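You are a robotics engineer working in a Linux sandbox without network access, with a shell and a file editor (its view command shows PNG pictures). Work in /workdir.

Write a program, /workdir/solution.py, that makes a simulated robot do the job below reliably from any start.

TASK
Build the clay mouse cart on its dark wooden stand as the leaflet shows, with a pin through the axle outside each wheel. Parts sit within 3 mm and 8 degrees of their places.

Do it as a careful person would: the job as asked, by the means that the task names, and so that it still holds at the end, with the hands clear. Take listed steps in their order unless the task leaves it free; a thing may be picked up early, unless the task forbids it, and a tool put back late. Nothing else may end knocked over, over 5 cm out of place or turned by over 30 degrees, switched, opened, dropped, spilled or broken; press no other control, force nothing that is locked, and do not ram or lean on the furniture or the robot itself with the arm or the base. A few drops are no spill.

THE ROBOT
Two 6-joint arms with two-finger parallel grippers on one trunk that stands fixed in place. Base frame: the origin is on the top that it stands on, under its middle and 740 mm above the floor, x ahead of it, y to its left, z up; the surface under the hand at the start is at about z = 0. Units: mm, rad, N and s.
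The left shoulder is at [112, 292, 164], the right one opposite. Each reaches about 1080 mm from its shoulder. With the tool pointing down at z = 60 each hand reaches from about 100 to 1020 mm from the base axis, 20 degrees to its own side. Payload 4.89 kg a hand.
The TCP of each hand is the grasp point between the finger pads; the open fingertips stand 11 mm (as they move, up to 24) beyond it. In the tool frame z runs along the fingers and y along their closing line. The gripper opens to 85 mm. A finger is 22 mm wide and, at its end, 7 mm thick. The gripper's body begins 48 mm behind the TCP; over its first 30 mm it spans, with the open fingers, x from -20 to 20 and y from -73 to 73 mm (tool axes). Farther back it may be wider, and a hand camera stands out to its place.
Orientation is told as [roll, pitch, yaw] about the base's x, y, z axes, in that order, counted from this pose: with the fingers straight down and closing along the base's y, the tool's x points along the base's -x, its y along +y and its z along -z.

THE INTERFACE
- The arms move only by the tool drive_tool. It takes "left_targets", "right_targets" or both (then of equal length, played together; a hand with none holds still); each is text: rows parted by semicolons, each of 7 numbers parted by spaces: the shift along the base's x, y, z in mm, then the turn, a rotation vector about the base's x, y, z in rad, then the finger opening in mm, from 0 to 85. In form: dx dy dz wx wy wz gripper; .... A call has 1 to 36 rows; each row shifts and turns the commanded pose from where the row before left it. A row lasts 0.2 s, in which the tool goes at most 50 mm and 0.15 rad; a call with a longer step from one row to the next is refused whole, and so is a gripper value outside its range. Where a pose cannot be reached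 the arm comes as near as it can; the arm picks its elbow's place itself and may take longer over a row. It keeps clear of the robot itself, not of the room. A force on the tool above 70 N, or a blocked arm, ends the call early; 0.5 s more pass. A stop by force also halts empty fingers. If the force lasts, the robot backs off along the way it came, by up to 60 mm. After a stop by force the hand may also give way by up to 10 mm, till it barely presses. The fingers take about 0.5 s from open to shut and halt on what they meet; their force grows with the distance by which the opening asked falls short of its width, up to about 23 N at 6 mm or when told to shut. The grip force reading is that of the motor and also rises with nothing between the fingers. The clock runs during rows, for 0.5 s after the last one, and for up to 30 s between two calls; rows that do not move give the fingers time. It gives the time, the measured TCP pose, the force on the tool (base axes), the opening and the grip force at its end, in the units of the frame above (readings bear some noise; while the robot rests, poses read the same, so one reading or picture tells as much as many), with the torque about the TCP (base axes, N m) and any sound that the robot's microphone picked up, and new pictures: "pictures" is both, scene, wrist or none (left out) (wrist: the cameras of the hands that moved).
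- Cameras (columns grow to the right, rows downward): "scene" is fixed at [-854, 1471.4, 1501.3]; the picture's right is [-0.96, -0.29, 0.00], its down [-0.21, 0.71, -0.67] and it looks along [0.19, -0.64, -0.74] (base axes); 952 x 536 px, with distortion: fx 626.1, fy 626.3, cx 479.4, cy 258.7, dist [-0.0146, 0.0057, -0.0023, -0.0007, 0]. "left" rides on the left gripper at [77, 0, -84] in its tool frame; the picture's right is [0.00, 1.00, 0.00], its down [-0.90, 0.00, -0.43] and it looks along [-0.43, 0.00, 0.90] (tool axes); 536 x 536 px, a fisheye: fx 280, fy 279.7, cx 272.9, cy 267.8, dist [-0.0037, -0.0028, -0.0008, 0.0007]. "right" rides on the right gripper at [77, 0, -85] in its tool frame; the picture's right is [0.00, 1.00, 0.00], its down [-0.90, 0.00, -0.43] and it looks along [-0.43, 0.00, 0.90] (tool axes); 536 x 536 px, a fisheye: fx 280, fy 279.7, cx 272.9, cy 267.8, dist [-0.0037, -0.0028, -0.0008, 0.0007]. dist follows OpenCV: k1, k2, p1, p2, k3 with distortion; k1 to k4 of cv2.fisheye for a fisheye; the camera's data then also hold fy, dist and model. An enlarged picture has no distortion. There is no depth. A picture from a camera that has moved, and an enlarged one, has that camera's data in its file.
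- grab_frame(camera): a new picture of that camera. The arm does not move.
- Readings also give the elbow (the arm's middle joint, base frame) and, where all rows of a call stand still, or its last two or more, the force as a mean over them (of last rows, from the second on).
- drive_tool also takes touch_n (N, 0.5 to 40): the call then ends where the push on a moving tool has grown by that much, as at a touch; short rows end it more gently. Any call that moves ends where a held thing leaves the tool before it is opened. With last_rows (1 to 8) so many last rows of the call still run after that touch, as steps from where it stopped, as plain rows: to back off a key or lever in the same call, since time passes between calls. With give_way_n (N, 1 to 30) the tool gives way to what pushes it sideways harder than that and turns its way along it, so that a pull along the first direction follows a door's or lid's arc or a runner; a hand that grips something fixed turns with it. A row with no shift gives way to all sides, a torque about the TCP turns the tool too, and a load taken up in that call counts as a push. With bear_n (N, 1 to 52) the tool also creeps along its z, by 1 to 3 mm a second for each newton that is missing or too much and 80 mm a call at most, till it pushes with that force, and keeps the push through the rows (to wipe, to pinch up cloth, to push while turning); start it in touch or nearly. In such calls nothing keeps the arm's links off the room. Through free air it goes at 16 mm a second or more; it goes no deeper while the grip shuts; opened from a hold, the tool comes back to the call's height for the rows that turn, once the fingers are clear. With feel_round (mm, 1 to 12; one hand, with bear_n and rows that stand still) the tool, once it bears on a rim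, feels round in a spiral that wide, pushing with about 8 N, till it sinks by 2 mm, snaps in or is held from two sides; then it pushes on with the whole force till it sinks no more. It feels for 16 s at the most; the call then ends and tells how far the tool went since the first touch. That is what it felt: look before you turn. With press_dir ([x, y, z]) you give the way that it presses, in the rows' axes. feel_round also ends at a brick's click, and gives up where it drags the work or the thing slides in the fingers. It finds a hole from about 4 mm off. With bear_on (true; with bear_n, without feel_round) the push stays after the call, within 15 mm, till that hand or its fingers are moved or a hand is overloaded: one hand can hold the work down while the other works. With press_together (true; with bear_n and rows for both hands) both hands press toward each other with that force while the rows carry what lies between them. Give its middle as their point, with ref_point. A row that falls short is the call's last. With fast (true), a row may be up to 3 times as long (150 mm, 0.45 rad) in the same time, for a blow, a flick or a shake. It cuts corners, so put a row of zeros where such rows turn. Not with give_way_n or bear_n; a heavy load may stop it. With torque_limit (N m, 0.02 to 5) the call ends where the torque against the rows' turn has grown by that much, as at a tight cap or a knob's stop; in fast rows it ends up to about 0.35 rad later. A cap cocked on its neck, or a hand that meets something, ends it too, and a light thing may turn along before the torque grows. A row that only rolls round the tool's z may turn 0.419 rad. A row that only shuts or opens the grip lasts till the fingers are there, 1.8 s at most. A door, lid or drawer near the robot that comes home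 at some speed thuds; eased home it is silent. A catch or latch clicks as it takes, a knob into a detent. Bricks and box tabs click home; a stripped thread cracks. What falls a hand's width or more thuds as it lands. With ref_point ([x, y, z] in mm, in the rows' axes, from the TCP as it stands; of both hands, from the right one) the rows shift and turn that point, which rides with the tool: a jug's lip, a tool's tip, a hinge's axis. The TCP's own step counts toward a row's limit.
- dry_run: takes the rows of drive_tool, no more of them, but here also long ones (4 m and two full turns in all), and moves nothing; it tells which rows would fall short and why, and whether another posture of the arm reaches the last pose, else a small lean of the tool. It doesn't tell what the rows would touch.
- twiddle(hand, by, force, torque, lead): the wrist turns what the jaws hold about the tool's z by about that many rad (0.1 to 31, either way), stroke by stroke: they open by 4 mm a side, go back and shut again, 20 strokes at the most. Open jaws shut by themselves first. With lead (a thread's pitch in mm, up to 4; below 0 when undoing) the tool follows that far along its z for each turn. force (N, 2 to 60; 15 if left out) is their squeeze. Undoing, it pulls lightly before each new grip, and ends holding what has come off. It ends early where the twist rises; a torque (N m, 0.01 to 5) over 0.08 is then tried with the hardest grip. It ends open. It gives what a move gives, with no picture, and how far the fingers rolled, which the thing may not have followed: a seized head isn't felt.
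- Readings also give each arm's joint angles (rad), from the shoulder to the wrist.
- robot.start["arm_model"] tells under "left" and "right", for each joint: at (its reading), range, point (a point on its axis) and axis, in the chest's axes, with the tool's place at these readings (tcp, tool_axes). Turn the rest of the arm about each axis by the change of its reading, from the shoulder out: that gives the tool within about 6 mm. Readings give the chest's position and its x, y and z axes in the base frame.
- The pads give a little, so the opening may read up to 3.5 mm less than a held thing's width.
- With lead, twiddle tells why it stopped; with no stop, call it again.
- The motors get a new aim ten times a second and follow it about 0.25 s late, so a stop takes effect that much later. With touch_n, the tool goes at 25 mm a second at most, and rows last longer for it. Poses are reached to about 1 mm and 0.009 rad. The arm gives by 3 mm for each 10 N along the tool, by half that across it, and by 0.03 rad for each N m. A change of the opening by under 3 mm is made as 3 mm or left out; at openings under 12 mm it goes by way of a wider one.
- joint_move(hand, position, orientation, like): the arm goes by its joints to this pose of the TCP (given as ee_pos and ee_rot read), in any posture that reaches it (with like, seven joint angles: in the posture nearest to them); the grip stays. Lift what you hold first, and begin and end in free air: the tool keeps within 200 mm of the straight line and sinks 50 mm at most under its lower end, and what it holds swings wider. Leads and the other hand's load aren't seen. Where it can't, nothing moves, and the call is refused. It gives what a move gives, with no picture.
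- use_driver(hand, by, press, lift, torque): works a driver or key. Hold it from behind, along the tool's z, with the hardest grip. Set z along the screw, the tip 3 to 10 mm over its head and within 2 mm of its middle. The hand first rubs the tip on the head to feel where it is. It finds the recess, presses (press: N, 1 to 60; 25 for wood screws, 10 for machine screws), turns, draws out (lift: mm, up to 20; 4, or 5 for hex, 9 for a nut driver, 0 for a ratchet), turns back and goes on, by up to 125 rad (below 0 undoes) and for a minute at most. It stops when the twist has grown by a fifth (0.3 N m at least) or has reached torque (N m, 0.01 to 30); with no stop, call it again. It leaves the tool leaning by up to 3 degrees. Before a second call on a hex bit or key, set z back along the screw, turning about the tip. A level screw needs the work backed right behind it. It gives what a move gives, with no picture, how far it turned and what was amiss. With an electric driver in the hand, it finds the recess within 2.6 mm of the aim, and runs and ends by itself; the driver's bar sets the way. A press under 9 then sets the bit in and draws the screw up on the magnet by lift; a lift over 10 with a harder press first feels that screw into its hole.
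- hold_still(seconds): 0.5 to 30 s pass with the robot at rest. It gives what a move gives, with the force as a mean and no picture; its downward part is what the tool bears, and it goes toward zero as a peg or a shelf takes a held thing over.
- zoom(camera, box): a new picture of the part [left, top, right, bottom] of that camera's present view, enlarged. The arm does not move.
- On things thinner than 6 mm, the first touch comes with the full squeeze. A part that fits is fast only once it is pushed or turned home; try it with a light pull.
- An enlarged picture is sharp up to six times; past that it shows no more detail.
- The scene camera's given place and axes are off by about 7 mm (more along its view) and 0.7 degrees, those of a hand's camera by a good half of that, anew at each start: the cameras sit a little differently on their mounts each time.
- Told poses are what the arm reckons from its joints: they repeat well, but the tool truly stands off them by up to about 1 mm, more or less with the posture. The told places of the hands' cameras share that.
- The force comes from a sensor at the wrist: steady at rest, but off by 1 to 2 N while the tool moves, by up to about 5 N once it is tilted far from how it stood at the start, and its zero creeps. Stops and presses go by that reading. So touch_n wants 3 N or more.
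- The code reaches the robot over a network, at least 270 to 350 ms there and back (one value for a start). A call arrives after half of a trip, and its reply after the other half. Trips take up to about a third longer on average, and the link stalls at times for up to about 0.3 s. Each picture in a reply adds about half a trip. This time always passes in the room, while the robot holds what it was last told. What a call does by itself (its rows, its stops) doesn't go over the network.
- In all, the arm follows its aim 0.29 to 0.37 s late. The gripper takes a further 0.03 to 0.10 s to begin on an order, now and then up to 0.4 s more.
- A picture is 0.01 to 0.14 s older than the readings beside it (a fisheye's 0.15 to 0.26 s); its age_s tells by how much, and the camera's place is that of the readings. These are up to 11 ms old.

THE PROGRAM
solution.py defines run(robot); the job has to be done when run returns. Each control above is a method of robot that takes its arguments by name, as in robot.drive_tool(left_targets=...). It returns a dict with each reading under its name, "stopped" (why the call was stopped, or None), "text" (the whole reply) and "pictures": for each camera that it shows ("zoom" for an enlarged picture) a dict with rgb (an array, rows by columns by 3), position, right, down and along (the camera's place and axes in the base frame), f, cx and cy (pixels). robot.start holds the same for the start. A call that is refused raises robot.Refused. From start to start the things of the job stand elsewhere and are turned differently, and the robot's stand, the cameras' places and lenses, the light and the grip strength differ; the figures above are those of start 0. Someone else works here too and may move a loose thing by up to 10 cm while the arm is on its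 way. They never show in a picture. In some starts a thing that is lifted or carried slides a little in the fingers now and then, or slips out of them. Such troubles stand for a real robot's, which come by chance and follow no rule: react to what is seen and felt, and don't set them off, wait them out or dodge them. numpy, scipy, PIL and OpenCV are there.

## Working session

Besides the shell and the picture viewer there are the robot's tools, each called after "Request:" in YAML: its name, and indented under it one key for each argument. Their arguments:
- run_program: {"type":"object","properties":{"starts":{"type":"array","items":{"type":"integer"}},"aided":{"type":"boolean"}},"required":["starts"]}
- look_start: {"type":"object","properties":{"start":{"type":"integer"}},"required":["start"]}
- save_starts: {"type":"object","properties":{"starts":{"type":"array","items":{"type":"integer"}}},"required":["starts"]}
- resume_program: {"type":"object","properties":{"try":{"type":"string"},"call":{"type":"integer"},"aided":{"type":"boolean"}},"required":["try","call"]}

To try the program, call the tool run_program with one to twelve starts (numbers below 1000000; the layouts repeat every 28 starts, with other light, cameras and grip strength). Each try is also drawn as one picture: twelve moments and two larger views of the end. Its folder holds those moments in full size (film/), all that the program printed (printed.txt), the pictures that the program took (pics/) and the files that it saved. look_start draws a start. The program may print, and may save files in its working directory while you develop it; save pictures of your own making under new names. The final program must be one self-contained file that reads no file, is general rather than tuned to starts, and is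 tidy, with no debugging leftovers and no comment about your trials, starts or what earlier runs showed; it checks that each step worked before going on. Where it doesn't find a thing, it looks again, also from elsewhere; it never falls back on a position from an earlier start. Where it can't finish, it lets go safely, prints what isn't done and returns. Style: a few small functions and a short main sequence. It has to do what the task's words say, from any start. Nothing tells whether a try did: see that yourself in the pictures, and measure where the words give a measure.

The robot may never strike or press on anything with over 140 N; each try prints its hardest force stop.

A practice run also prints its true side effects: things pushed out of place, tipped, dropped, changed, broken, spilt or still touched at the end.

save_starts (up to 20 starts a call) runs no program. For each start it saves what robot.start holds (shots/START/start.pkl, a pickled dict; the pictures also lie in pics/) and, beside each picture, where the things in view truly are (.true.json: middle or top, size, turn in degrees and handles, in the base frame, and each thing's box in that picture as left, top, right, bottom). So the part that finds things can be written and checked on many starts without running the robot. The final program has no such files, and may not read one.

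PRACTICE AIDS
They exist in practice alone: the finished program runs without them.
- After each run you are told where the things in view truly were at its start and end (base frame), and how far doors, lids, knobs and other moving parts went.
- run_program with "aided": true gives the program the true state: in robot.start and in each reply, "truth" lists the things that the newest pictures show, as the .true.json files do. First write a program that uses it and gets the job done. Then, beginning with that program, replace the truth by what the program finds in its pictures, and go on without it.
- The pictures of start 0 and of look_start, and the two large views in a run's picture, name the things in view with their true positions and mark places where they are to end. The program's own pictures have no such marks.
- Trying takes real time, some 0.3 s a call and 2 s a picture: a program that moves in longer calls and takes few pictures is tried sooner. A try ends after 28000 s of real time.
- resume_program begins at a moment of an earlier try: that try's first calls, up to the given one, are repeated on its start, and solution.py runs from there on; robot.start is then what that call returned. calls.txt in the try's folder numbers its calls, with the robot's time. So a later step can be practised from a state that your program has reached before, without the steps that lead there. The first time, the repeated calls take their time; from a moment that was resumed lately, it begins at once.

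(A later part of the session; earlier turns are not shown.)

```bash
cd /workdir; ls; wc -l src/*.py dev/*.py; cat mk.sh; cat src/s1.py
```

```text
dev
log.txt
mk.sh
mont.py
pics
pk2png.py
runs
shots
solution.py
src
start0
tr.py
   289 src/s1.py
   278 src/s2.py
   163 src/s3.py
   193 src/s4.py
   172 src/s5.py
   229 src/s6.py
    18 dev/calls.py
    16 dev/cls.py
    31 dev/col.py
  1362 dev/core.py
    21 dev/crop.py
    34 dev/data.py
    38 dev/dbg.py
    20 dev/e1.py
    27 dev/e2.py
    50 dev/e3.py
     6 dev/ed.py
    23 dev/fake.py
    93 dev/k0.py
    38 dev/kin0.py
    55 dev/lib0.py
    36 dev/m_body.py
    42 dev/m_rest.py
    19 dev/o1.py
     3 dev/o2.py
    19 dev/o3.py
     9 dev/o4.py
    13 dev/o5.py
    21 dev/o6.py
    13 dev/rect.py
    22 dev/rect2.py
    35 dev/replay.py
     4 dev/show.py
    12 dev/t0.py
    12 dev/t0b.py
    14 dev/t1.py
    20 dev/t2.py
    27 dev/t3.py
    28 dev/t_collect.py
    15 dev/tri.py
   102 dev/vis0.py
  3622 total
#!/bin/bash
# mk.sh [test script]: builds dev/core.py and solution.py
cd /workdir
cat src/s[1-9].py dev/dbg.py > dev/core.py
cat dev/core.py $1 > solution.py
"""Builds the clay mouse cart on its stand: body, four wheels, four pins, throne, parasol.

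Every part is modelled as a few convex pieces. The same pieces are fitted to the edges in
the hand cameras' pictures and are kept clear of by the arms. Poses are 4 x 4 matrices in
mm; angles are in degrees, except for joints and twists.
"""
from dataclasses import dataclass
from itertools import combinations, product

import cv2
import numpy as np
from numpy.linalg import inv, norm
from scipy.spatial import ConvexHull
from scipy.spatial.distance import cdist
from scipy.spatial.transform import Rotation

UP = np.array([0.0, 0.0, 1.0])


class Setback(Exception):
    """An attempt has failed, and can be made again."""


# ---------------------------------------------------------------------------- geometry

def pose(at=(0, 0, 0), x=0, y=0, z=0):
    T = np.eye(4)
    T[:3, :3], T[:3, 3] = Rotation.from_euler("xyz", [x, y, z], degrees=True).as_matrix(), at
    return T


DOWN = pose(y=180)


def twisted(twist):
    """The pose for a shift followed by a rotation vector."""
    T = np.eye(4)
    T[:3, :3], T[:3, 3] = Rotation.from_rotvec(twist[3:]).as_matrix(), twist[:3]
    return T


def twist_between(A, B):
    return np.r_[B[:3, 3] - A[:3, 3], Rotation.from_matrix(B[:3, :3] @ A[:3, :3].T).as_rotvec()]


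def shifted(T, shift):
    T = T.copy()
    T[:3, 3] += shift
    return T


def moved(T, twist):
    """T shifted, and turned about its own origin: the reverse of twist_between."""
    return shifted(twisted(np.r_[0, 0, 0, twist[3:]]) @ shifted(T, -T[:3, 3]), T[:3, 3] + twist[:3])


def carry(T, points):
    return np.asarray(points) @ T[:3, :3].T + T[:3, 3]


def unit(vector):
    return vector / norm(vector)


def angle(a, b):
    return np.degrees(np.arccos(np.clip(unit(a) @ unit(b), -1, 1)))


def box(low, high, bevel=0.0):
    middle, half = np.add(high, low) / 2, np.subtract(high, low) / 2
    signs = np.array(list(product((-1, 1), repeat=3)))
    return np.vstack([middle + signs * (half - bevel * (1 - axis)) for axis in np.eye(3)])


def lathe(profile, sides=24):
    """Points of a shape turned about z from (radius, z) pairs."""
    a = np.arange(sides) * 2 * np.pi / sides
    return np.vstack([np.c_[r * np.cos(a), r * np.sin(a), np.full(sides, z)] for r, z in profile])


def egg(middle, radii):
    a = np.linspace(0, np.pi, 11)
    return lathe(zip(np.sin(a), np.cos(a)), 16) * radii + middle


class Piece:
    """A convex solid of one colour."""

    def __init__(self, colour, *points):
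        hull = ConvexHull(np.vstack(points))
        self.colour, self.points = colour, hull.points[hull.vertices]
        self.planes = np.unique(hull.equations.round(3), axis=0)
        self.faces = hull.points[hull.simplices]

    def skin(self):
        """Points along its edges, a few mm apart."""
        points = np.linspace(self.faces, np.roll(self.faces, 1, axis=1), 30).reshape(-1, 3)
        points = np.vstack([self.points, points])
        return points[np.unique(np.round(points / 5), axis=0, return_index=True)[1]]


class Solids:
    """Lists of pieces, each list at its pose, for queries on all at once."""

    def __init__(self, placed):
        planes = [piece.planes @ inv(T) for pieces, T in placed for piece in pieces]
        self.starts = np.cumsum([0] + [len(p) for p in planes[:-1]])
        self.planes = np.float32(np.vstack(planes)).T

    def heights(self, points):
        return np.float32(points) @ self.planes[:3] + self.planes[3]

    def distance(self, points):
        return np.maximum.reduceat(self.heights(points), self.starts, axis=1).min(axis=1)

    def entry(self, eye, points):
        """Per point and piece: how far along from eye to point the ray enters it (inf: never)."""
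        start = self.heights([eye]) + 0.05
        rise = self.heights(points) + 0.05 - start
        cross = -start / (rise + 1e-9)
        enter = np.maximum.reduceat(np.where(rise < 0, cross, 0), self.starts, axis=1)
        leave = np.minimum.reduceat(np.where(rise >= 0, cross, 9), self.starts, axis=1)
        return np.where(enter < leave, enter, np.inf)


# ---------------------------------------------------------------------------- the parts

def stand_pieces():
    peg = lathe([(4, 58), (4, 64), (1.7, 68.5)], 16)
    return [Piece("brown", box([-100, -85, 0], [100, 85, 15], 1.2)),
            Piece("brown", box([-28, -22, 14], [28, 22, 58], 1.2)),
            Piece("wood", peg + [20, 0, 0]), Piece("wood", peg - [20, 0, 0])]


def body_pieces():
    """The origin is under the middle of the deck; x points to the mouse's nose."""
    axle = carry(pose(x=90), lathe([(3.4, -77), (5.95, -72.8), (5.95, 72.8), (3.4, 77)]))
    mouth = lathe([(2.3, 0)], 16)
    mouth[:, 2] = np.sqrt(6.05 ** 2 - mouth[:, 0] ** 2)
    pieces = [Piece("clay", box([-74.7, -27.7, 0], [74.7, 27.7, 12], 1.2)),
              Piece("clay", lathe([(12, 12), (10, 32.3)]) - [60, 0, 0]),
              Piece("hole", lathe([(4.2, 32.3), (4.2, 32.4)], 16) - [60, 0, 0]),
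              Piece("wood", box([-13, -5, 12], [-3, 5, 20.5]), box([-11.4, -3.4, 12], [-4.6, 3.4, 24])),
              Piece("clay", egg([56.4, 0, 23.9], [23.8, 16.3, 17.6])),
              Piece("clay", egg([73.9, 0, 33.2], 12.6), egg([99.8, 0, 31.9], 2))]
    for side in (-1, 1):
        x = 46 * side
        pieces += [Piece("clay", egg([73, 11.5 * side, 46], [2.5, 7, 8])),
                   Piece("clay", box([x - 10.8, -39.8, -17], [x + 10.8, 39.8, 0], 1.4)),
                   Piece("wood", axle + [x, 0, -8.5]),
                   Piece("hole", mouth + [x, 65.4, -8.5]), Piece("hole", mouth + [x, -65.4, -8.5])]
    return pieces


def wheel_pieces():
    return [Piece("green", lathe([(27.2, -7), (29, -5.2), (29, 5.2), (27.2, 7)], 48))]


def pin_pieces():
    """The origin is at the point."""
    return [Piece("yellow", lathe([(0.9, 0), (2.05, 4), (2.05, 18)], 16)),
            Piece("yellow", lathe([(4.3, 18), (4.3, 38)], 16)),
            Piece("yellow", lathe([(4.3, 38), (6.3, 40.5), (6.3, 53), (3.9, 56)]))]


def throne_pieces():
    """The origin is under the middle of the seat; x points forward."""
    a = np.linspace(0, np.pi, 13)
    arch = np.r_[np.c_[25 * np.cos(a), 31.6 + 20.2 * np.sin(a)], [[25, 17], [-25, 17]]]
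    return [Piece("red", box([-25, -25, 0], [25, 25, 18], 1.8)),
            Piece("red", *[np.c_[np.full(len(arch), x), arch] for x in (-24.7, -17.3)]),
            Piece("hole", box([-5.25, -5.25, -0.1], [5.25, 5.25, 0]))]


def parasol_pieces():
    """The origin is at the stick's point."""
    return [Piece("wood", lathe([(1.7, 0), (4, 4.3), (4, 86.5)], 16)),
            Piece("orange", lathe([(35.1, 86.5), (36, 92), (24, 100), (7, 106)], 36)),
            Piece("orange", lathe([(7, 104), (7, 121), (3.5, 124)], 16))]


def rack_under(thing):
    """What holds a wheel or a pin that stands upright on a board, or None."""
    (x, y, z), axis = thing.middle, thing.pose[:3, 2]
    if thing.kind is WHEEL and abs(axis[2]) < 0.3 and 36 < z < 47:
        return [Piece(None, box([-14, -31, 0], [14, 31, 26]))], pose([x, y, 0], z=np.degrees(np.arctan2(*axis[1::-1])))
    if thing.kind is PIN and axis[2] > 0.9 and 36 < z < 48:
        return [Piece(None, lathe([(14, 0), (14, 32)], 12))], pose([x, y, 0])


def fingertip(opening):
    """How far the fingers reach beyond the TCP."""
    return np.sqrt(57.5 ** 2 - (opening / 2 - 5.5) ** 2) - 33


FINGERTIPS = [Piece("finger", box([-11, 42.5, -27], [11, 49.5, 10]) * [1, side, 1]) for side in (-1, 1)]


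@dataclass(eq=False)
class Grip:
    pose: np.ndarray    # of the tool, in the part's frame
    width: float
    cost: float


def grips(frame, width, reach, tilts, cost=0):
    """Grips along the frame's y, tilted about it, with the fingertips that far past its origin."""
    return [Grip(frame @ pose(y=tilt) @ pose(z=side) @ DOWN @ pose([0, 0, reach - fingertip(width)]), width, cost)
            for tilt in tilts for side in (0, 180)]


@dataclass(eq=False)
class Kind:
    name: str
    count: int
    pieces: list
    colour: str
    area: float         # of its silhouette, roughly
    twins: list         # the turns that leave it looking the same
    rests: list         # the (x, y) turns in which it lies on a flat top
    leans: list         # other turns in which it may be found
    grips: list

    def __post_init__(self):
        self.points = np.vstack([piece.skin() for piece in self.pieces])
        self.middle = (self.points.min(axis=0) + self.points.max(axis=0)) / 2
        self.size = 2 * norm(self.points - self.middle, axis=1).max()


@dataclass(eq=False)
class Thing:
    kind: Kind
    pose: np.ndarray

    @property
    def middle(self):
        return carry(self.pose, self.kind.middle)

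    @property
    def points(self):
        return carry(self.pose, self.kind.points)

    @property
    def solid(self):
        return self.kind.pieces, self.pose


ROUND = [pose(z=z) for z in range(0, 360, 15)]
STAND = Kind("stand", 1, stand_pieces(), "brown", 34000, [pose()], [(0, 0)], [], [])
BODY = Kind("body", 1, body_pieces(), "clay", 9000, [pose()], [(0, 0)], [(150, 0), (-150, 0), (180, 0)],
            grips(pose([8, 0, 6]), 56, 10, (0, 15, -15, 30, -30))
            + grips(pose([-10, 0, 6]), 56, 10, (0, 15, -15, 30, -30), cost=1)
            + grips(pose([18, 0, 6]), 56, 8, (20, 30), cost=1))
WHEEL = Kind("wheel", 4, wheel_pieces(), "green", 1600, ROUND + [T @ pose(x=180) for T in ROUND],
             [(0, 0)], [(0, 25), (0, 65), (0, 90)],
             grips(pose(x=90), 14, -17, [0]) + grips(pose(), 58, 7, (75, 90), cost=2)
             + grips(pose([0, 0, -5]), 58, -9, (35, 45), cost=3))
PIN = Kind("pin", 4, pin_pieces(), "yellow", 300, ROUND, [(0, 85)], [(0, 0), (0, 55), (0, 115)],
           grips(pose([0, 0, 44]), 12.6, 0, [0]) + grips(pose([0, 0, 44]), 12.6, -2, [20], cost=1)
           + grips(pose([0, 0, 39]), 12.6, -4, (35, 45, 55), cost=2))
THRONE = Kind("throne", 1, throne_pieces(), "red", 2800, [pose()], [(0, 0), (0, -90), (90, 0), (-90, 0)],
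              [(0, 20), (0, -20), (20, 0), (-20, 0), (0, 140)],
              grips(pose([-21, 0, 40], z=90), 8, 8, (0, 20, -20, 45, -45, 90, -90))
              + grips(pose([-5, 0, 10]), 50, 4, (0, 20, -20, 45, -45, 90, -90, 135, -135, 180), cost=1))
PARASOL = Kind("parasol", 1, parasol_pieces(), "orange", 2500, ROUND, [(0, 68), (0, 135)],
               [(0, 0), (0, 90), (0, 112), (0, 157)],
               grips(pose([0, 0, 116]), 14, 4, (0, 15, 30, 45, 60))
               + grips(pose([0, 0, 52]), 8, 8, (70, 80, 90, 100, 112, 124, 135, 150), cost=1))
KINDS = [STAND, BODY, WHEEL, PIN, THRONE, PARASOL]


@dataclass(eq=False)
class Slot:
    """Where a part belongs on its base, and the shift that takes it off there."""
    name: str
    kind: Kind
    base: Kind
    pose: np.ndarray
    way_out: np.ndarray


AXLE_ENDS = {"rear left": (-1, 1), "front left": (1, 1), "rear right": (-1, -1), "front right": (1, -1)}
SLOTS = [Slot("body", BODY, STAND, pose([0, 0, 59]), 10 * UP),
         *[Slot(f"{name} wheel", WHEEL, BODY, pose([46 * x, 49.4 * y, -8.5], x=90), np.array([0, 34.6 * y, 0]))
           for name, (x, y) in AXLE_ENDS.items()],
         *[Slot(f"{name} pin", PIN, BODY, pose([46 * x, 65.4 * y, -20.5]), 18 * UP)
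           for name, (x, y) in AXLE_ENDS.items()],
         Slot("throne", THRONE, BODY, pose([-8, 0, 12]), 12 * UP),
         Slot("parasol", PARASOL, BODY, pose([-60, 0, 13]), 19.3 * UP)]
```

```bash
cd /workdir; cat src/s3.py src/s4.py
```

```text
# ---------------------------------------------------------------------------- the arms

CAMERA = pose([77, 0, -84], y=-25.5) @ pose(z=90)
FISHEYE_F, FISHEYE_CENTRE, FISHEYE_SIZE = 280, np.array([273, 268]), 536
UPPER_ARM, FOREARM, WRIST_ASIDE, WRIST_AHEAD, HAND_LENGTH = 425, 392.2, 134, 100, 242
JOINT_RANGES = np.array([[-2.9, 2.9], [-1.6, 1.9], [0.2, 2.85], [-1.1, 4.7], [0.35, 2.8], [-2.95, 2.95]])
TRAVEL_HEIGHT = 135

# The table, the camera mast, the walls ahead and on the right, and the shelves on the right wall.
ROOM = [Piece(None, box(low, high)) for low, high in (
    ([-900, -900, -900], [900, 1200, 0]), ([-160, -60, 0], [110, 60, 130]), ([-200, -40, 0], [40, 40, 1500]),
    ([700, -900, 0], [1200, 1200, 1500]), ([-900, -1200, 0], [900, -690, 1500]),
    ([-900, -900, 345], [900, -487, 490]), ([-900, -900, 345], [900, -525, 670]), ([-900, -900, 670], [900, -487, 1500]))]
UNSEEN = [Piece(None, box([520, -200, 0], [900, 500, 280]))]    # kept out of till the leaflet is found


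def gripper_pieces(opening):
    """What hides things from a camera."""
    y, tip = opening / 2, fingertip(opening)
    finger = [box([-11.3, y - 1.1, tip - 38], [11.3, y + 6.8, tip + 0.4]),
              box([-7.5, y + 6, tip - 45], [7.5, y + 13.5, tip - 6]),
              np.r_[box([-15, y - 1, tip - 50], [15, y + 33, tip - 38]), box([-20, 5, -95], [20, 72, -65])]]
    return [Piece(None, points * [1, side, 1]) for points in finger for side in (-1, 1)] + [
        Piece(None, box([-20, -30, -95], [20, 30, -47]))]


def gripper_balls(opening):
    """Rows of x, y, z and radius that fill the gripper and its camera."""
    y, tip = opening / 2, fingertip(opening)
    pad = [(x, y + 3.2, tip - z, 3.5) for x in (-7.5, 0, 7.5) for z in (3.5, 9, 15, 22, 30)]
    back = [(0, y + 6.5, tip - z, 6.5) for z in (13, 22, 31, 40)] + [(x, y + 10, tip - 9.5, 3.5) for x in (-4, 4)]
    links = [np.linspace((x, y + 7, tip - 47, 8), (x * 1.8, 13, -80, 9), 4) for x in (-6, 6)] + [
        np.linspace((x, y + 25, tip - 52, 9), (x, 62, -68 - 0.27 * opening, 9), 4) for x in (-5, 5)]
    finger = np.vstack([pad, back, *links, (0, 8, -69, 22), (0, 20, -92, 25)])
    trunk = [(0, 0, z, 42) for z in (-125, -160, -200)] + [(-42, 0, -100, 25), (55, 0, -112, 14), (81, 0, -99, 24)]
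    return np.vstack([finger, finger * [1, -1, 1, 1], trunk])


def ball_gap(these, those):
    return (cdist(these[:, :3], those[:, :3]) - these[:, 3:] - those[:, 3]).min()


def straight(A, B, step):
    """Poses evenly spaced on the way from A to B."""
    twist = twist_between(A, B)
    count = int(max(norm(twist[:3]) / step, norm(twist[3:]) / 0.12)) + 1
    return [moved(A, twist * t) for t in np.arange(1, count + 1) / count]


@dataclass(eq=False)
class Load(Thing):
    """A part between the fingers; its pose is in the tool's frame."""
    grasped: np.ndarray     # its pose as the fingers closed, or since it last slid
    width: float
    origin: np.ndarray      # where it was picked up
    tries: int = 0


class Hand:
    """One arm with its gripper and camera."""

    def __init__(self, robot, name):
        self.robot, self.name, self.reading = robot, name, robot.start
        self.side = 1 if name == "right" else -1
        self.shoulder = np.array([60, -420 * self.side, 164])
        self.home = pose([400, -260 if name == "right" else 620, 330]) @ DOWN
        self.pose, self.opening = self.measured(), 85
        self.mounts, self.camera_error, self.white = [], np.eye(4), np.zeros(2)
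        self.load = None
        self.parked = np.vstack([self.chain(self.joints(self.home))[1], [*self.home[:3, 3] + 70 * UP, 110]])

    def measured(self):
        return pose(self.reading[f"{self.name}_ee_pos"], *np.degrees(self.reading[f"{self.name}_ee_rot"])) @ DOWN

    def width(self):
        return self.reading[f"{self.name}_width"]

    def force(self):
        return np.array(self.reading[f"{self.name}_wrist_force"])

    def joints(self, T):
        """The joint angles for a tool pose, elbow up, or None if it is out of reach."""
        x, y, z = T[:3, 3] - HAND_LENGTH * T[:3, 2] - self.shoulder
        if np.hypot(x, y) < WRIST_ASIDE + 15:
            return None
        pan = np.arctan2(y, x) - self.side * np.arcsin(WRIST_ASIDE / np.hypot(x, y))
        c, s = np.cos(pan), np.sin(pan)
        M = np.array([[c, s, 0], [-s, c, 0], [0, 0, 1]]) @ T[:3, :3] * [-1, 1, -1]
        pitch = np.arctan2(M[0, 2], M[2, 2])
        out, up = c * x + s * y - WRIST_AHEAD * np.cos(pitch), z + WRIST_AHEAD * np.sin(pitch)
        bend = np.arccos(np.clip((out ** 2 + up ** 2 - UPPER_ARM ** 2 - FOREARM ** 2) / (2 * UPPER_ARM * FOREARM), -1, 1))
        lift = np.arctan2(out, up) - np.arctan2(FOREARM * np.sin(bend), UPPER_ARM + FOREARM * np.cos(bend))
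        q = np.array([pan, lift, bend, lift + bend - pitch, np.arccos(M[1, 2]), np.arctan2(M[1, 0], M[1, 1])])
        return q if ((q > JOINT_RANGES[:, 0]) & (q < JOINT_RANGES[:, 1])).all() else None

    def chain(self, q):
        """The tool's pose at these joint angles, and balls that fill the arm from its foot on."""
        pan, lift, bend, pitch = q[0], q[1], q[1] + q[2], q[1] + q[2] - q[3]
        aside = np.array([0, self.side, 0])
        elbow = UPPER_ARM * np.array([np.sin(lift), 0, np.cos(lift)])
        knuckle = elbow + FOREARM * np.array([np.sin(bend), 0, np.cos(bend)])
        wrist = knuckle + WRIST_ASIDE * aside + WRIST_AHEAD * np.array([np.cos(pitch), 0, -np.sin(pitch)])
        links = [(-130 * UP, 0 * UP, 65, 3), (70 * aside, 138 * aside, 65, 2), (138 * aside, elbow + 138 * aside, 52, 8),
                 (elbow + 20 * aside, elbow + 150 * aside, 60, 3), (elbow + 7 * aside, knuckle + 7 * aside, 42, 9),
                 (knuckle - 15 * aside, knuckle + WRIST_ASIDE * aside, 46, 4), (wrist, wrist, 62, 1)]
        balls = np.vstack([np.linspace([*a, radius], [*b, radius], count) for a, b, radius, count in links])
        base = pose(self.shoulder, z=np.degrees(pan))
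        balls[:, :3] = carry(base, balls[:, :3])
        turn = Rotation.from_euler("YXZ", [pitch, q[4] - np.pi / 2, q[5]]).as_rotvec()
        return base @ twisted(np.r_[wrist, turn]) @ DOWN @ pose([0, 0, HAND_LENGTH]), balls

    def swing(self, A, B):
        """Tool poses on the way from A to B at even joint speeds, or None."""
        start, end = self.joints(A), self.joints(B)
        if start is None or end is None:
            return None
        for count in range(1, 200):
            poses = [A] + [self.chain(q)[0] for q in np.linspace(start, end, count + 1)[1:]]
            steps = np.array([twist_between(a, b) for a, b in zip(poses, poses[1:])])
            if norm(steps[:, :3], axis=1).max() < 44 and norm(steps[:, 3:], axis=1).max() < 0.14:
                return poses[1:]

    def drive(self, poses, **options):
        """Goes through the poses and comes to rest; tells whether the last was reached."""
        poses = [self.pose] + list(poses) + [poses[-1]]
        rows = [" ".join(f"{value:.5f}" for value in [*twist_between(a, b), self.opening])
                for a, b in zip(poses, poses[1:])]
        for first in range(0, len(rows), 36):
            targets = {f"{self.name}_targets": ";".join(rows[first:first + 36])}
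            self.reading = self.robot.drive_tool(**targets, **options)
            if self.reading["stopped"]:
                break
        self.pose = self.measured()
        return not self.reading["stopped"] and self.is_at(poses[-1])

    def is_at(self, T):
        short = twist_between(self.pose, T)
        return norm(short[:3]) < 8 and norm(short[3:]) < 0.1

    def slide(self, T, step=25, **options):
        return self.drive(straight(self.pose, T, step), **options)

    def set_opening(self, opening):
        self.opening = float(np.clip(opening, 0, 85))
        self.reading = self.robot.drive_tool(**{f"{self.name}_targets": f"0 0 0 0 0 0 {self.opening:.1f}"})

    def photo(self, point, size):
        """An enlarged picture of that many mm around the point."""
        local = carry(inv(self.pose @ CAMERA @ self.camera_error), point)
        depth = max(local[2], 0.3 * norm(local))
        corners = (local[:2] + np.array([[-1, -1], [1, -1], [1, 1], [-1, 1]]) * size / 2) / depth
        slopes = norm(corners, axis=1, keepdims=True) + 1e-9
        u, v = np.clip(FISHEYE_CENTRE + FISHEYE_F * corners * np.arctan(slopes) / slopes, 0, FISHEYE_SIZE).T
        left, top = min(max(u[0], u[3]), FISHEYE_SIZE - 30), min(max(v[0], v[1]), FISHEYE_SIZE - 30)
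        window = [left, top, max(min(u[1], u[2]), left + 30), max(min(v[2], v[3]), top + 30)]
        view = View(self.robot.zoom(camera=self.name, box=[round(x) for x in window])["pictures"]["zoom"], self)
        self.mounts.append(twist_between(CAMERA, inv(self.measured()) @ view.told))
        mount = np.mean(self.mounts, axis=0)
        self.pose = view.tool = view.told @ inv(moved(CAMERA, mount))
        view.gripper = gripper_pieces(self.width()), view.tool
        return view



# ---------------------------------------------------------------------------- the bench

SIGHT_LINES = [pose(z=z) @ pose(y=-lean) @ pose(z=-z) for lean in (24, 36, 10) for z in range(30, 390, 40)]
REGIONS = [(350, 140), (370, -100), (350, 380), (480, -290), (250, -260), (520, -140), (220, 440), (480, 520),
           (190, 80), (330, 620), (590, -420)]
WAYPOINTS = [[pose([x, y, 330]) @ DOWN] for x, y in ((420, 140), (420, -80), (340, 60))]
TABLE = np.array([[x, y, 0] for x in range(140, 701, 10) for y in range(-460, 741, 10)])
BOARD_TOP = 12


class Bench:
    """The hands, and what they have seen on the table."""

    def __init__(self, robot):
        self.hands = self.right, self.left = Hand(robot, "right"), Hand(robot, "left")
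        self.leaflet, self.racks, self.things = (UNSEEN, pose()), [], []
        self.tried = []     # tool poses that have had their chance
        self.bare = np.zeros(len(TABLE))    # by how many pictures each point is bare table
        self.regions = [np.array([x, y, 30]) for x, y in REGIONS]

    def other(self, hand):
        return self.left if hand is self.right else self.right

    def nearer_hand(self, point):
        return self.right if point[1] < -130 else self.left

    def free_hand(self, point):
        hand = self.nearer_hand(point)
        return self.other(hand) if hand.load else hand

    def known(self, kind):
        return [thing for thing in self.things if thing.kind is kind]

    def around(self, *but):
        return [(ROOM, pose()), self.leaflet, *self.racks] + [t.solid for t in self.things if t not in but]

    def clearance(self, hand, T, solids, opening):
        """The least gap between the arm at that tool pose and anything else, itself included."""
        q = hand.joints(T)
        if q is None:
            return -np.inf
        arm, gripper = hand.chain(q)[1], gripper_balls(opening)
        gripper[:, :3] = carry(T, gripper[:, :3])
        balls = np.vstack([gripper, arm[5:]])
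        spare = np.where(norm(balls[:, :3] - T[:3, 3], axis=1) > 100, 6, 0)
        return min((solids.distance(balls[:, :3]) - balls[:, 3] - spare).min(),
                   ball_gap(gripper, arm[:22]), ball_gap(balls, self.other(hand).parked) - 10)

    def route(self, hand, goal):
        """Tool poses that lead up and over everything, and those from there down to the goal; or None."""
        solids, opening = Solids(self.around()), hand.width()
        held = np.zeros((0, 3)) if hand.load is None else hand.load.points[::4]

        def gap(T):
            return min(self.clearance(hand, T, solids, opening), solids.distance(carry(T, held)).min(initial=99))

        def raised(T, height):
            lift = max(height - carry(T, np.vstack([gripper_balls(opening)[:, :3], held]))[:, 2].min(), 0)
            ways = np.array([UP, [-0.5, 0, 1], [0, 0.5, 1], [0, -0.5, 1]])
            tops = (shifted(T, lift * part * way) for part in (1, 0.75, 0.5, 0.25) for way in ways)
            return next((top for top in tops if all(gap(U) > min(gap(T) - 1, 6) for U in straight(T, top, 15))), T)

        for height, via in product((TRAVEL_HEIGHT, 2 * TRAVEL_HEIGHT), ([], *WAYPOINTS, [hand.home])):
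            stops = [raised(hand.pose, height), *via, raised(goal, height)]
            needed = min(4, gap(stops[0]) - 1, gap(stops[-1]) - 1)
            swings = list(map(hand.swing, stops, stops[1:]))
            if all(swings) and all(gap(T) > needed for swing in swings for T in swing):
                return straight(hand.pose, stops[0], 30) + sum(swings, []), straight(stops[-1], goal, 30)

    def follow(self, hand, route):
        if route is None:
            raise Setback(f"there is no way for the {hand.name} hand")
        over, down = route
        if not (hand.drive(over) and (np.allclose(over[-1], down[-1], atol=0.01) or hand.drive(down, touch_n=10))):
            raise Setback(f"the {hand.name} hand did not get through")

    def park(self, hand):
        if not hand.is_at(hand.home):
            self.follow(hand, self.route(hand, hand.home))

    def travel(self, hand, goal):
        self.park(self.other(hand))
        self.follow(hand, self.route(hand, goal))

    def outlook(self, hand, point, distance, heading, taken):
        """A route to where the camera sees the point along a line well apart from those taken, or None."""
        def novelty(line):
            return min([angle(line[:3, 2], view.eye - point) for view in taken] + [38])

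        solids, screen = Solids(self.around()), Solids([self.leaflet])
        for line, turn in product(sorted(SIGHT_LINES, key=novelty, reverse=True), (0, 45, -45, 90, -90)):
            eye = point + distance * line[:3, 2]
            T = moved(pose(eye, y=8.5, z=heading + turn), twist_between(pose(), line) / 2) @ DOWN @ pose(-CAMERA[:3, 3])
            in_sight = screen.entry(eye, [point]).min() > 0.8
            if novelty(line) > 12 and in_sight and self.clearance(hand, T, solids, 85) > 12:
                route = self.route(hand, T)
                if route:
                    return route

    def look(self, hand, point, size, headings=(0, 0, 0)):
        """Pictures of that many mm around the point, one for each heading of the tool."""
        views = []
        self.park(self.other(hand))
        for heading in headings:
            route = self.outlook(hand, point, 135 + size / 2, heading, views)
            if route:
                self.follow(hand, route)
                if hand.opening < 85:
                    hand.set_opening(85)
                views.append(hand.photo(point, size))
        return views

    def calibrate(self, hand):
        """Finds the stand and, from it, how the hand's camera truly sits."""
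        for point in [stand.middle for stand in self.known(STAND)] + self.regions:
            views = self.look(hand, point, 400, headings=(0, 90, -90, 0))
            hand.white = white_of(views[0])
            for start in (T for sighting in sightings(STAND, views) for T in guesses(STAND, *sighting)[:1]):
                hand.camera_error = pose()
                start = start if start[0, 0] < 0 else start @ pose(z=180)
                T, share = fit(STAND, shifted(start, (1 - start[2, 3]) * UP), views, [],
                               leeway=(10, 10, 1, 0.05, 0.05, 10), calibrate=True)
                note('calibrate', hand.name, len(views), euler(T), euler(hand.camera_error), round(share, 2)) #DBG
                if share > SURE:
                    self.things = [Thing(STAND, T)]
                    return
        raise Setback("the stand is not in sight")

    def find_leaflet(self, hand):
        """Returns two pictures that show the leaflet, if there are such."""
        for x, y in ((410, 140), (340, 140), (410, 0), (340, 280)):
            views = []
            for aside in (-70, 70):
                self.travel(hand, pose([x, y + aside, 370], y=-22) @ DOWN)
                views.append(hand.photo(carry(hand.pose @ CAMERA, [0, -60, 300]), 520))
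            if leaflet_tent(views):
                return views
        raise Setback("the leaflet is not in sight")

    def get_bearings(self):
        views = self.find_leaflet(self.right)
        self.leaflet = leaflet_tent(views)
        for hand in (self.right, self.left):
            self.calibrate(hand)
        self.leaflet = leaflet_tent(views) or self.leaflet
        note('leaflet', carry(self.leaflet[1], self.leaflet[0][0].points).round().tolist()) #DBG

    def track(self, thing, views, **options):
        """Fits a thing anew; returns how much of its outline shows."""
        T, share = fit(thing.kind, thing.pose, views, self.sight_blockers(thing, views), **options)
        note('  track', thing.kind.name, euler(T), 'by', twist_between(thing.pose, T)[:3], round(share, 2)) #DBG
        if share > FAINT:
            thing.pose = T
        return share

    def sight_blockers(self, thing, views):
        load = views[0].hand.load
        held = [] if load is None else [(load.kind.pieces, views[0].tool @ load.pose)]
        return self.around(thing)[1:] + held

    def search_next(self, point):
        self.regions.insert(0, np.r_[point[:2], 30])

    def scan(self, hand, point, size):
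        """Brings up to date what is known of the things around the point."""
        views = self.look(hand, point, size)
        for view in views:
            self.bare += view.shows(view.pixels(TABLE)) * np.where(view.pale(view.pixels(TABLE)), 1, -1)
        shares = {thing: self.track(thing, views, leeway=(4, 4, 4, 8, 8, 8))
                  for thing in self.things if len(showing(views, thing)) > 1}
        doubted = [thing for thing in shares if shares[thing] <= LIKELY]
        self.things = [thing for thing in self.things if thing not in doubted]
        for kind in KINDS:
            missing = kind.count - len(self.known(kind))
            if missing:
                self.things += recognise(kind, views, self.known(kind), self.around()[1:])[:missing]
        for thing in doubted:
            alike = self.known(thing.kind)
            if len(alike) < thing.kind.count and all(apart(thing, other) for other in alike):
                if shares[thing] > FAINT:
                    self.things.append(thing)
                else:
                    self.search_next(thing.middle)
        for rack in filter(None, map(rack_under, self.things)):
            self.racks = [old for old in self.racks if norm(old[1][:3, 3] - rack[1][:3, 3]) > 15] + [rack]

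    def search(self):
        """Scans the region that is next in turn."""
        point = self.regions.pop(0)
        self.regions.append(point)
        self.scan(self.free_hand(point), point, 420)
```

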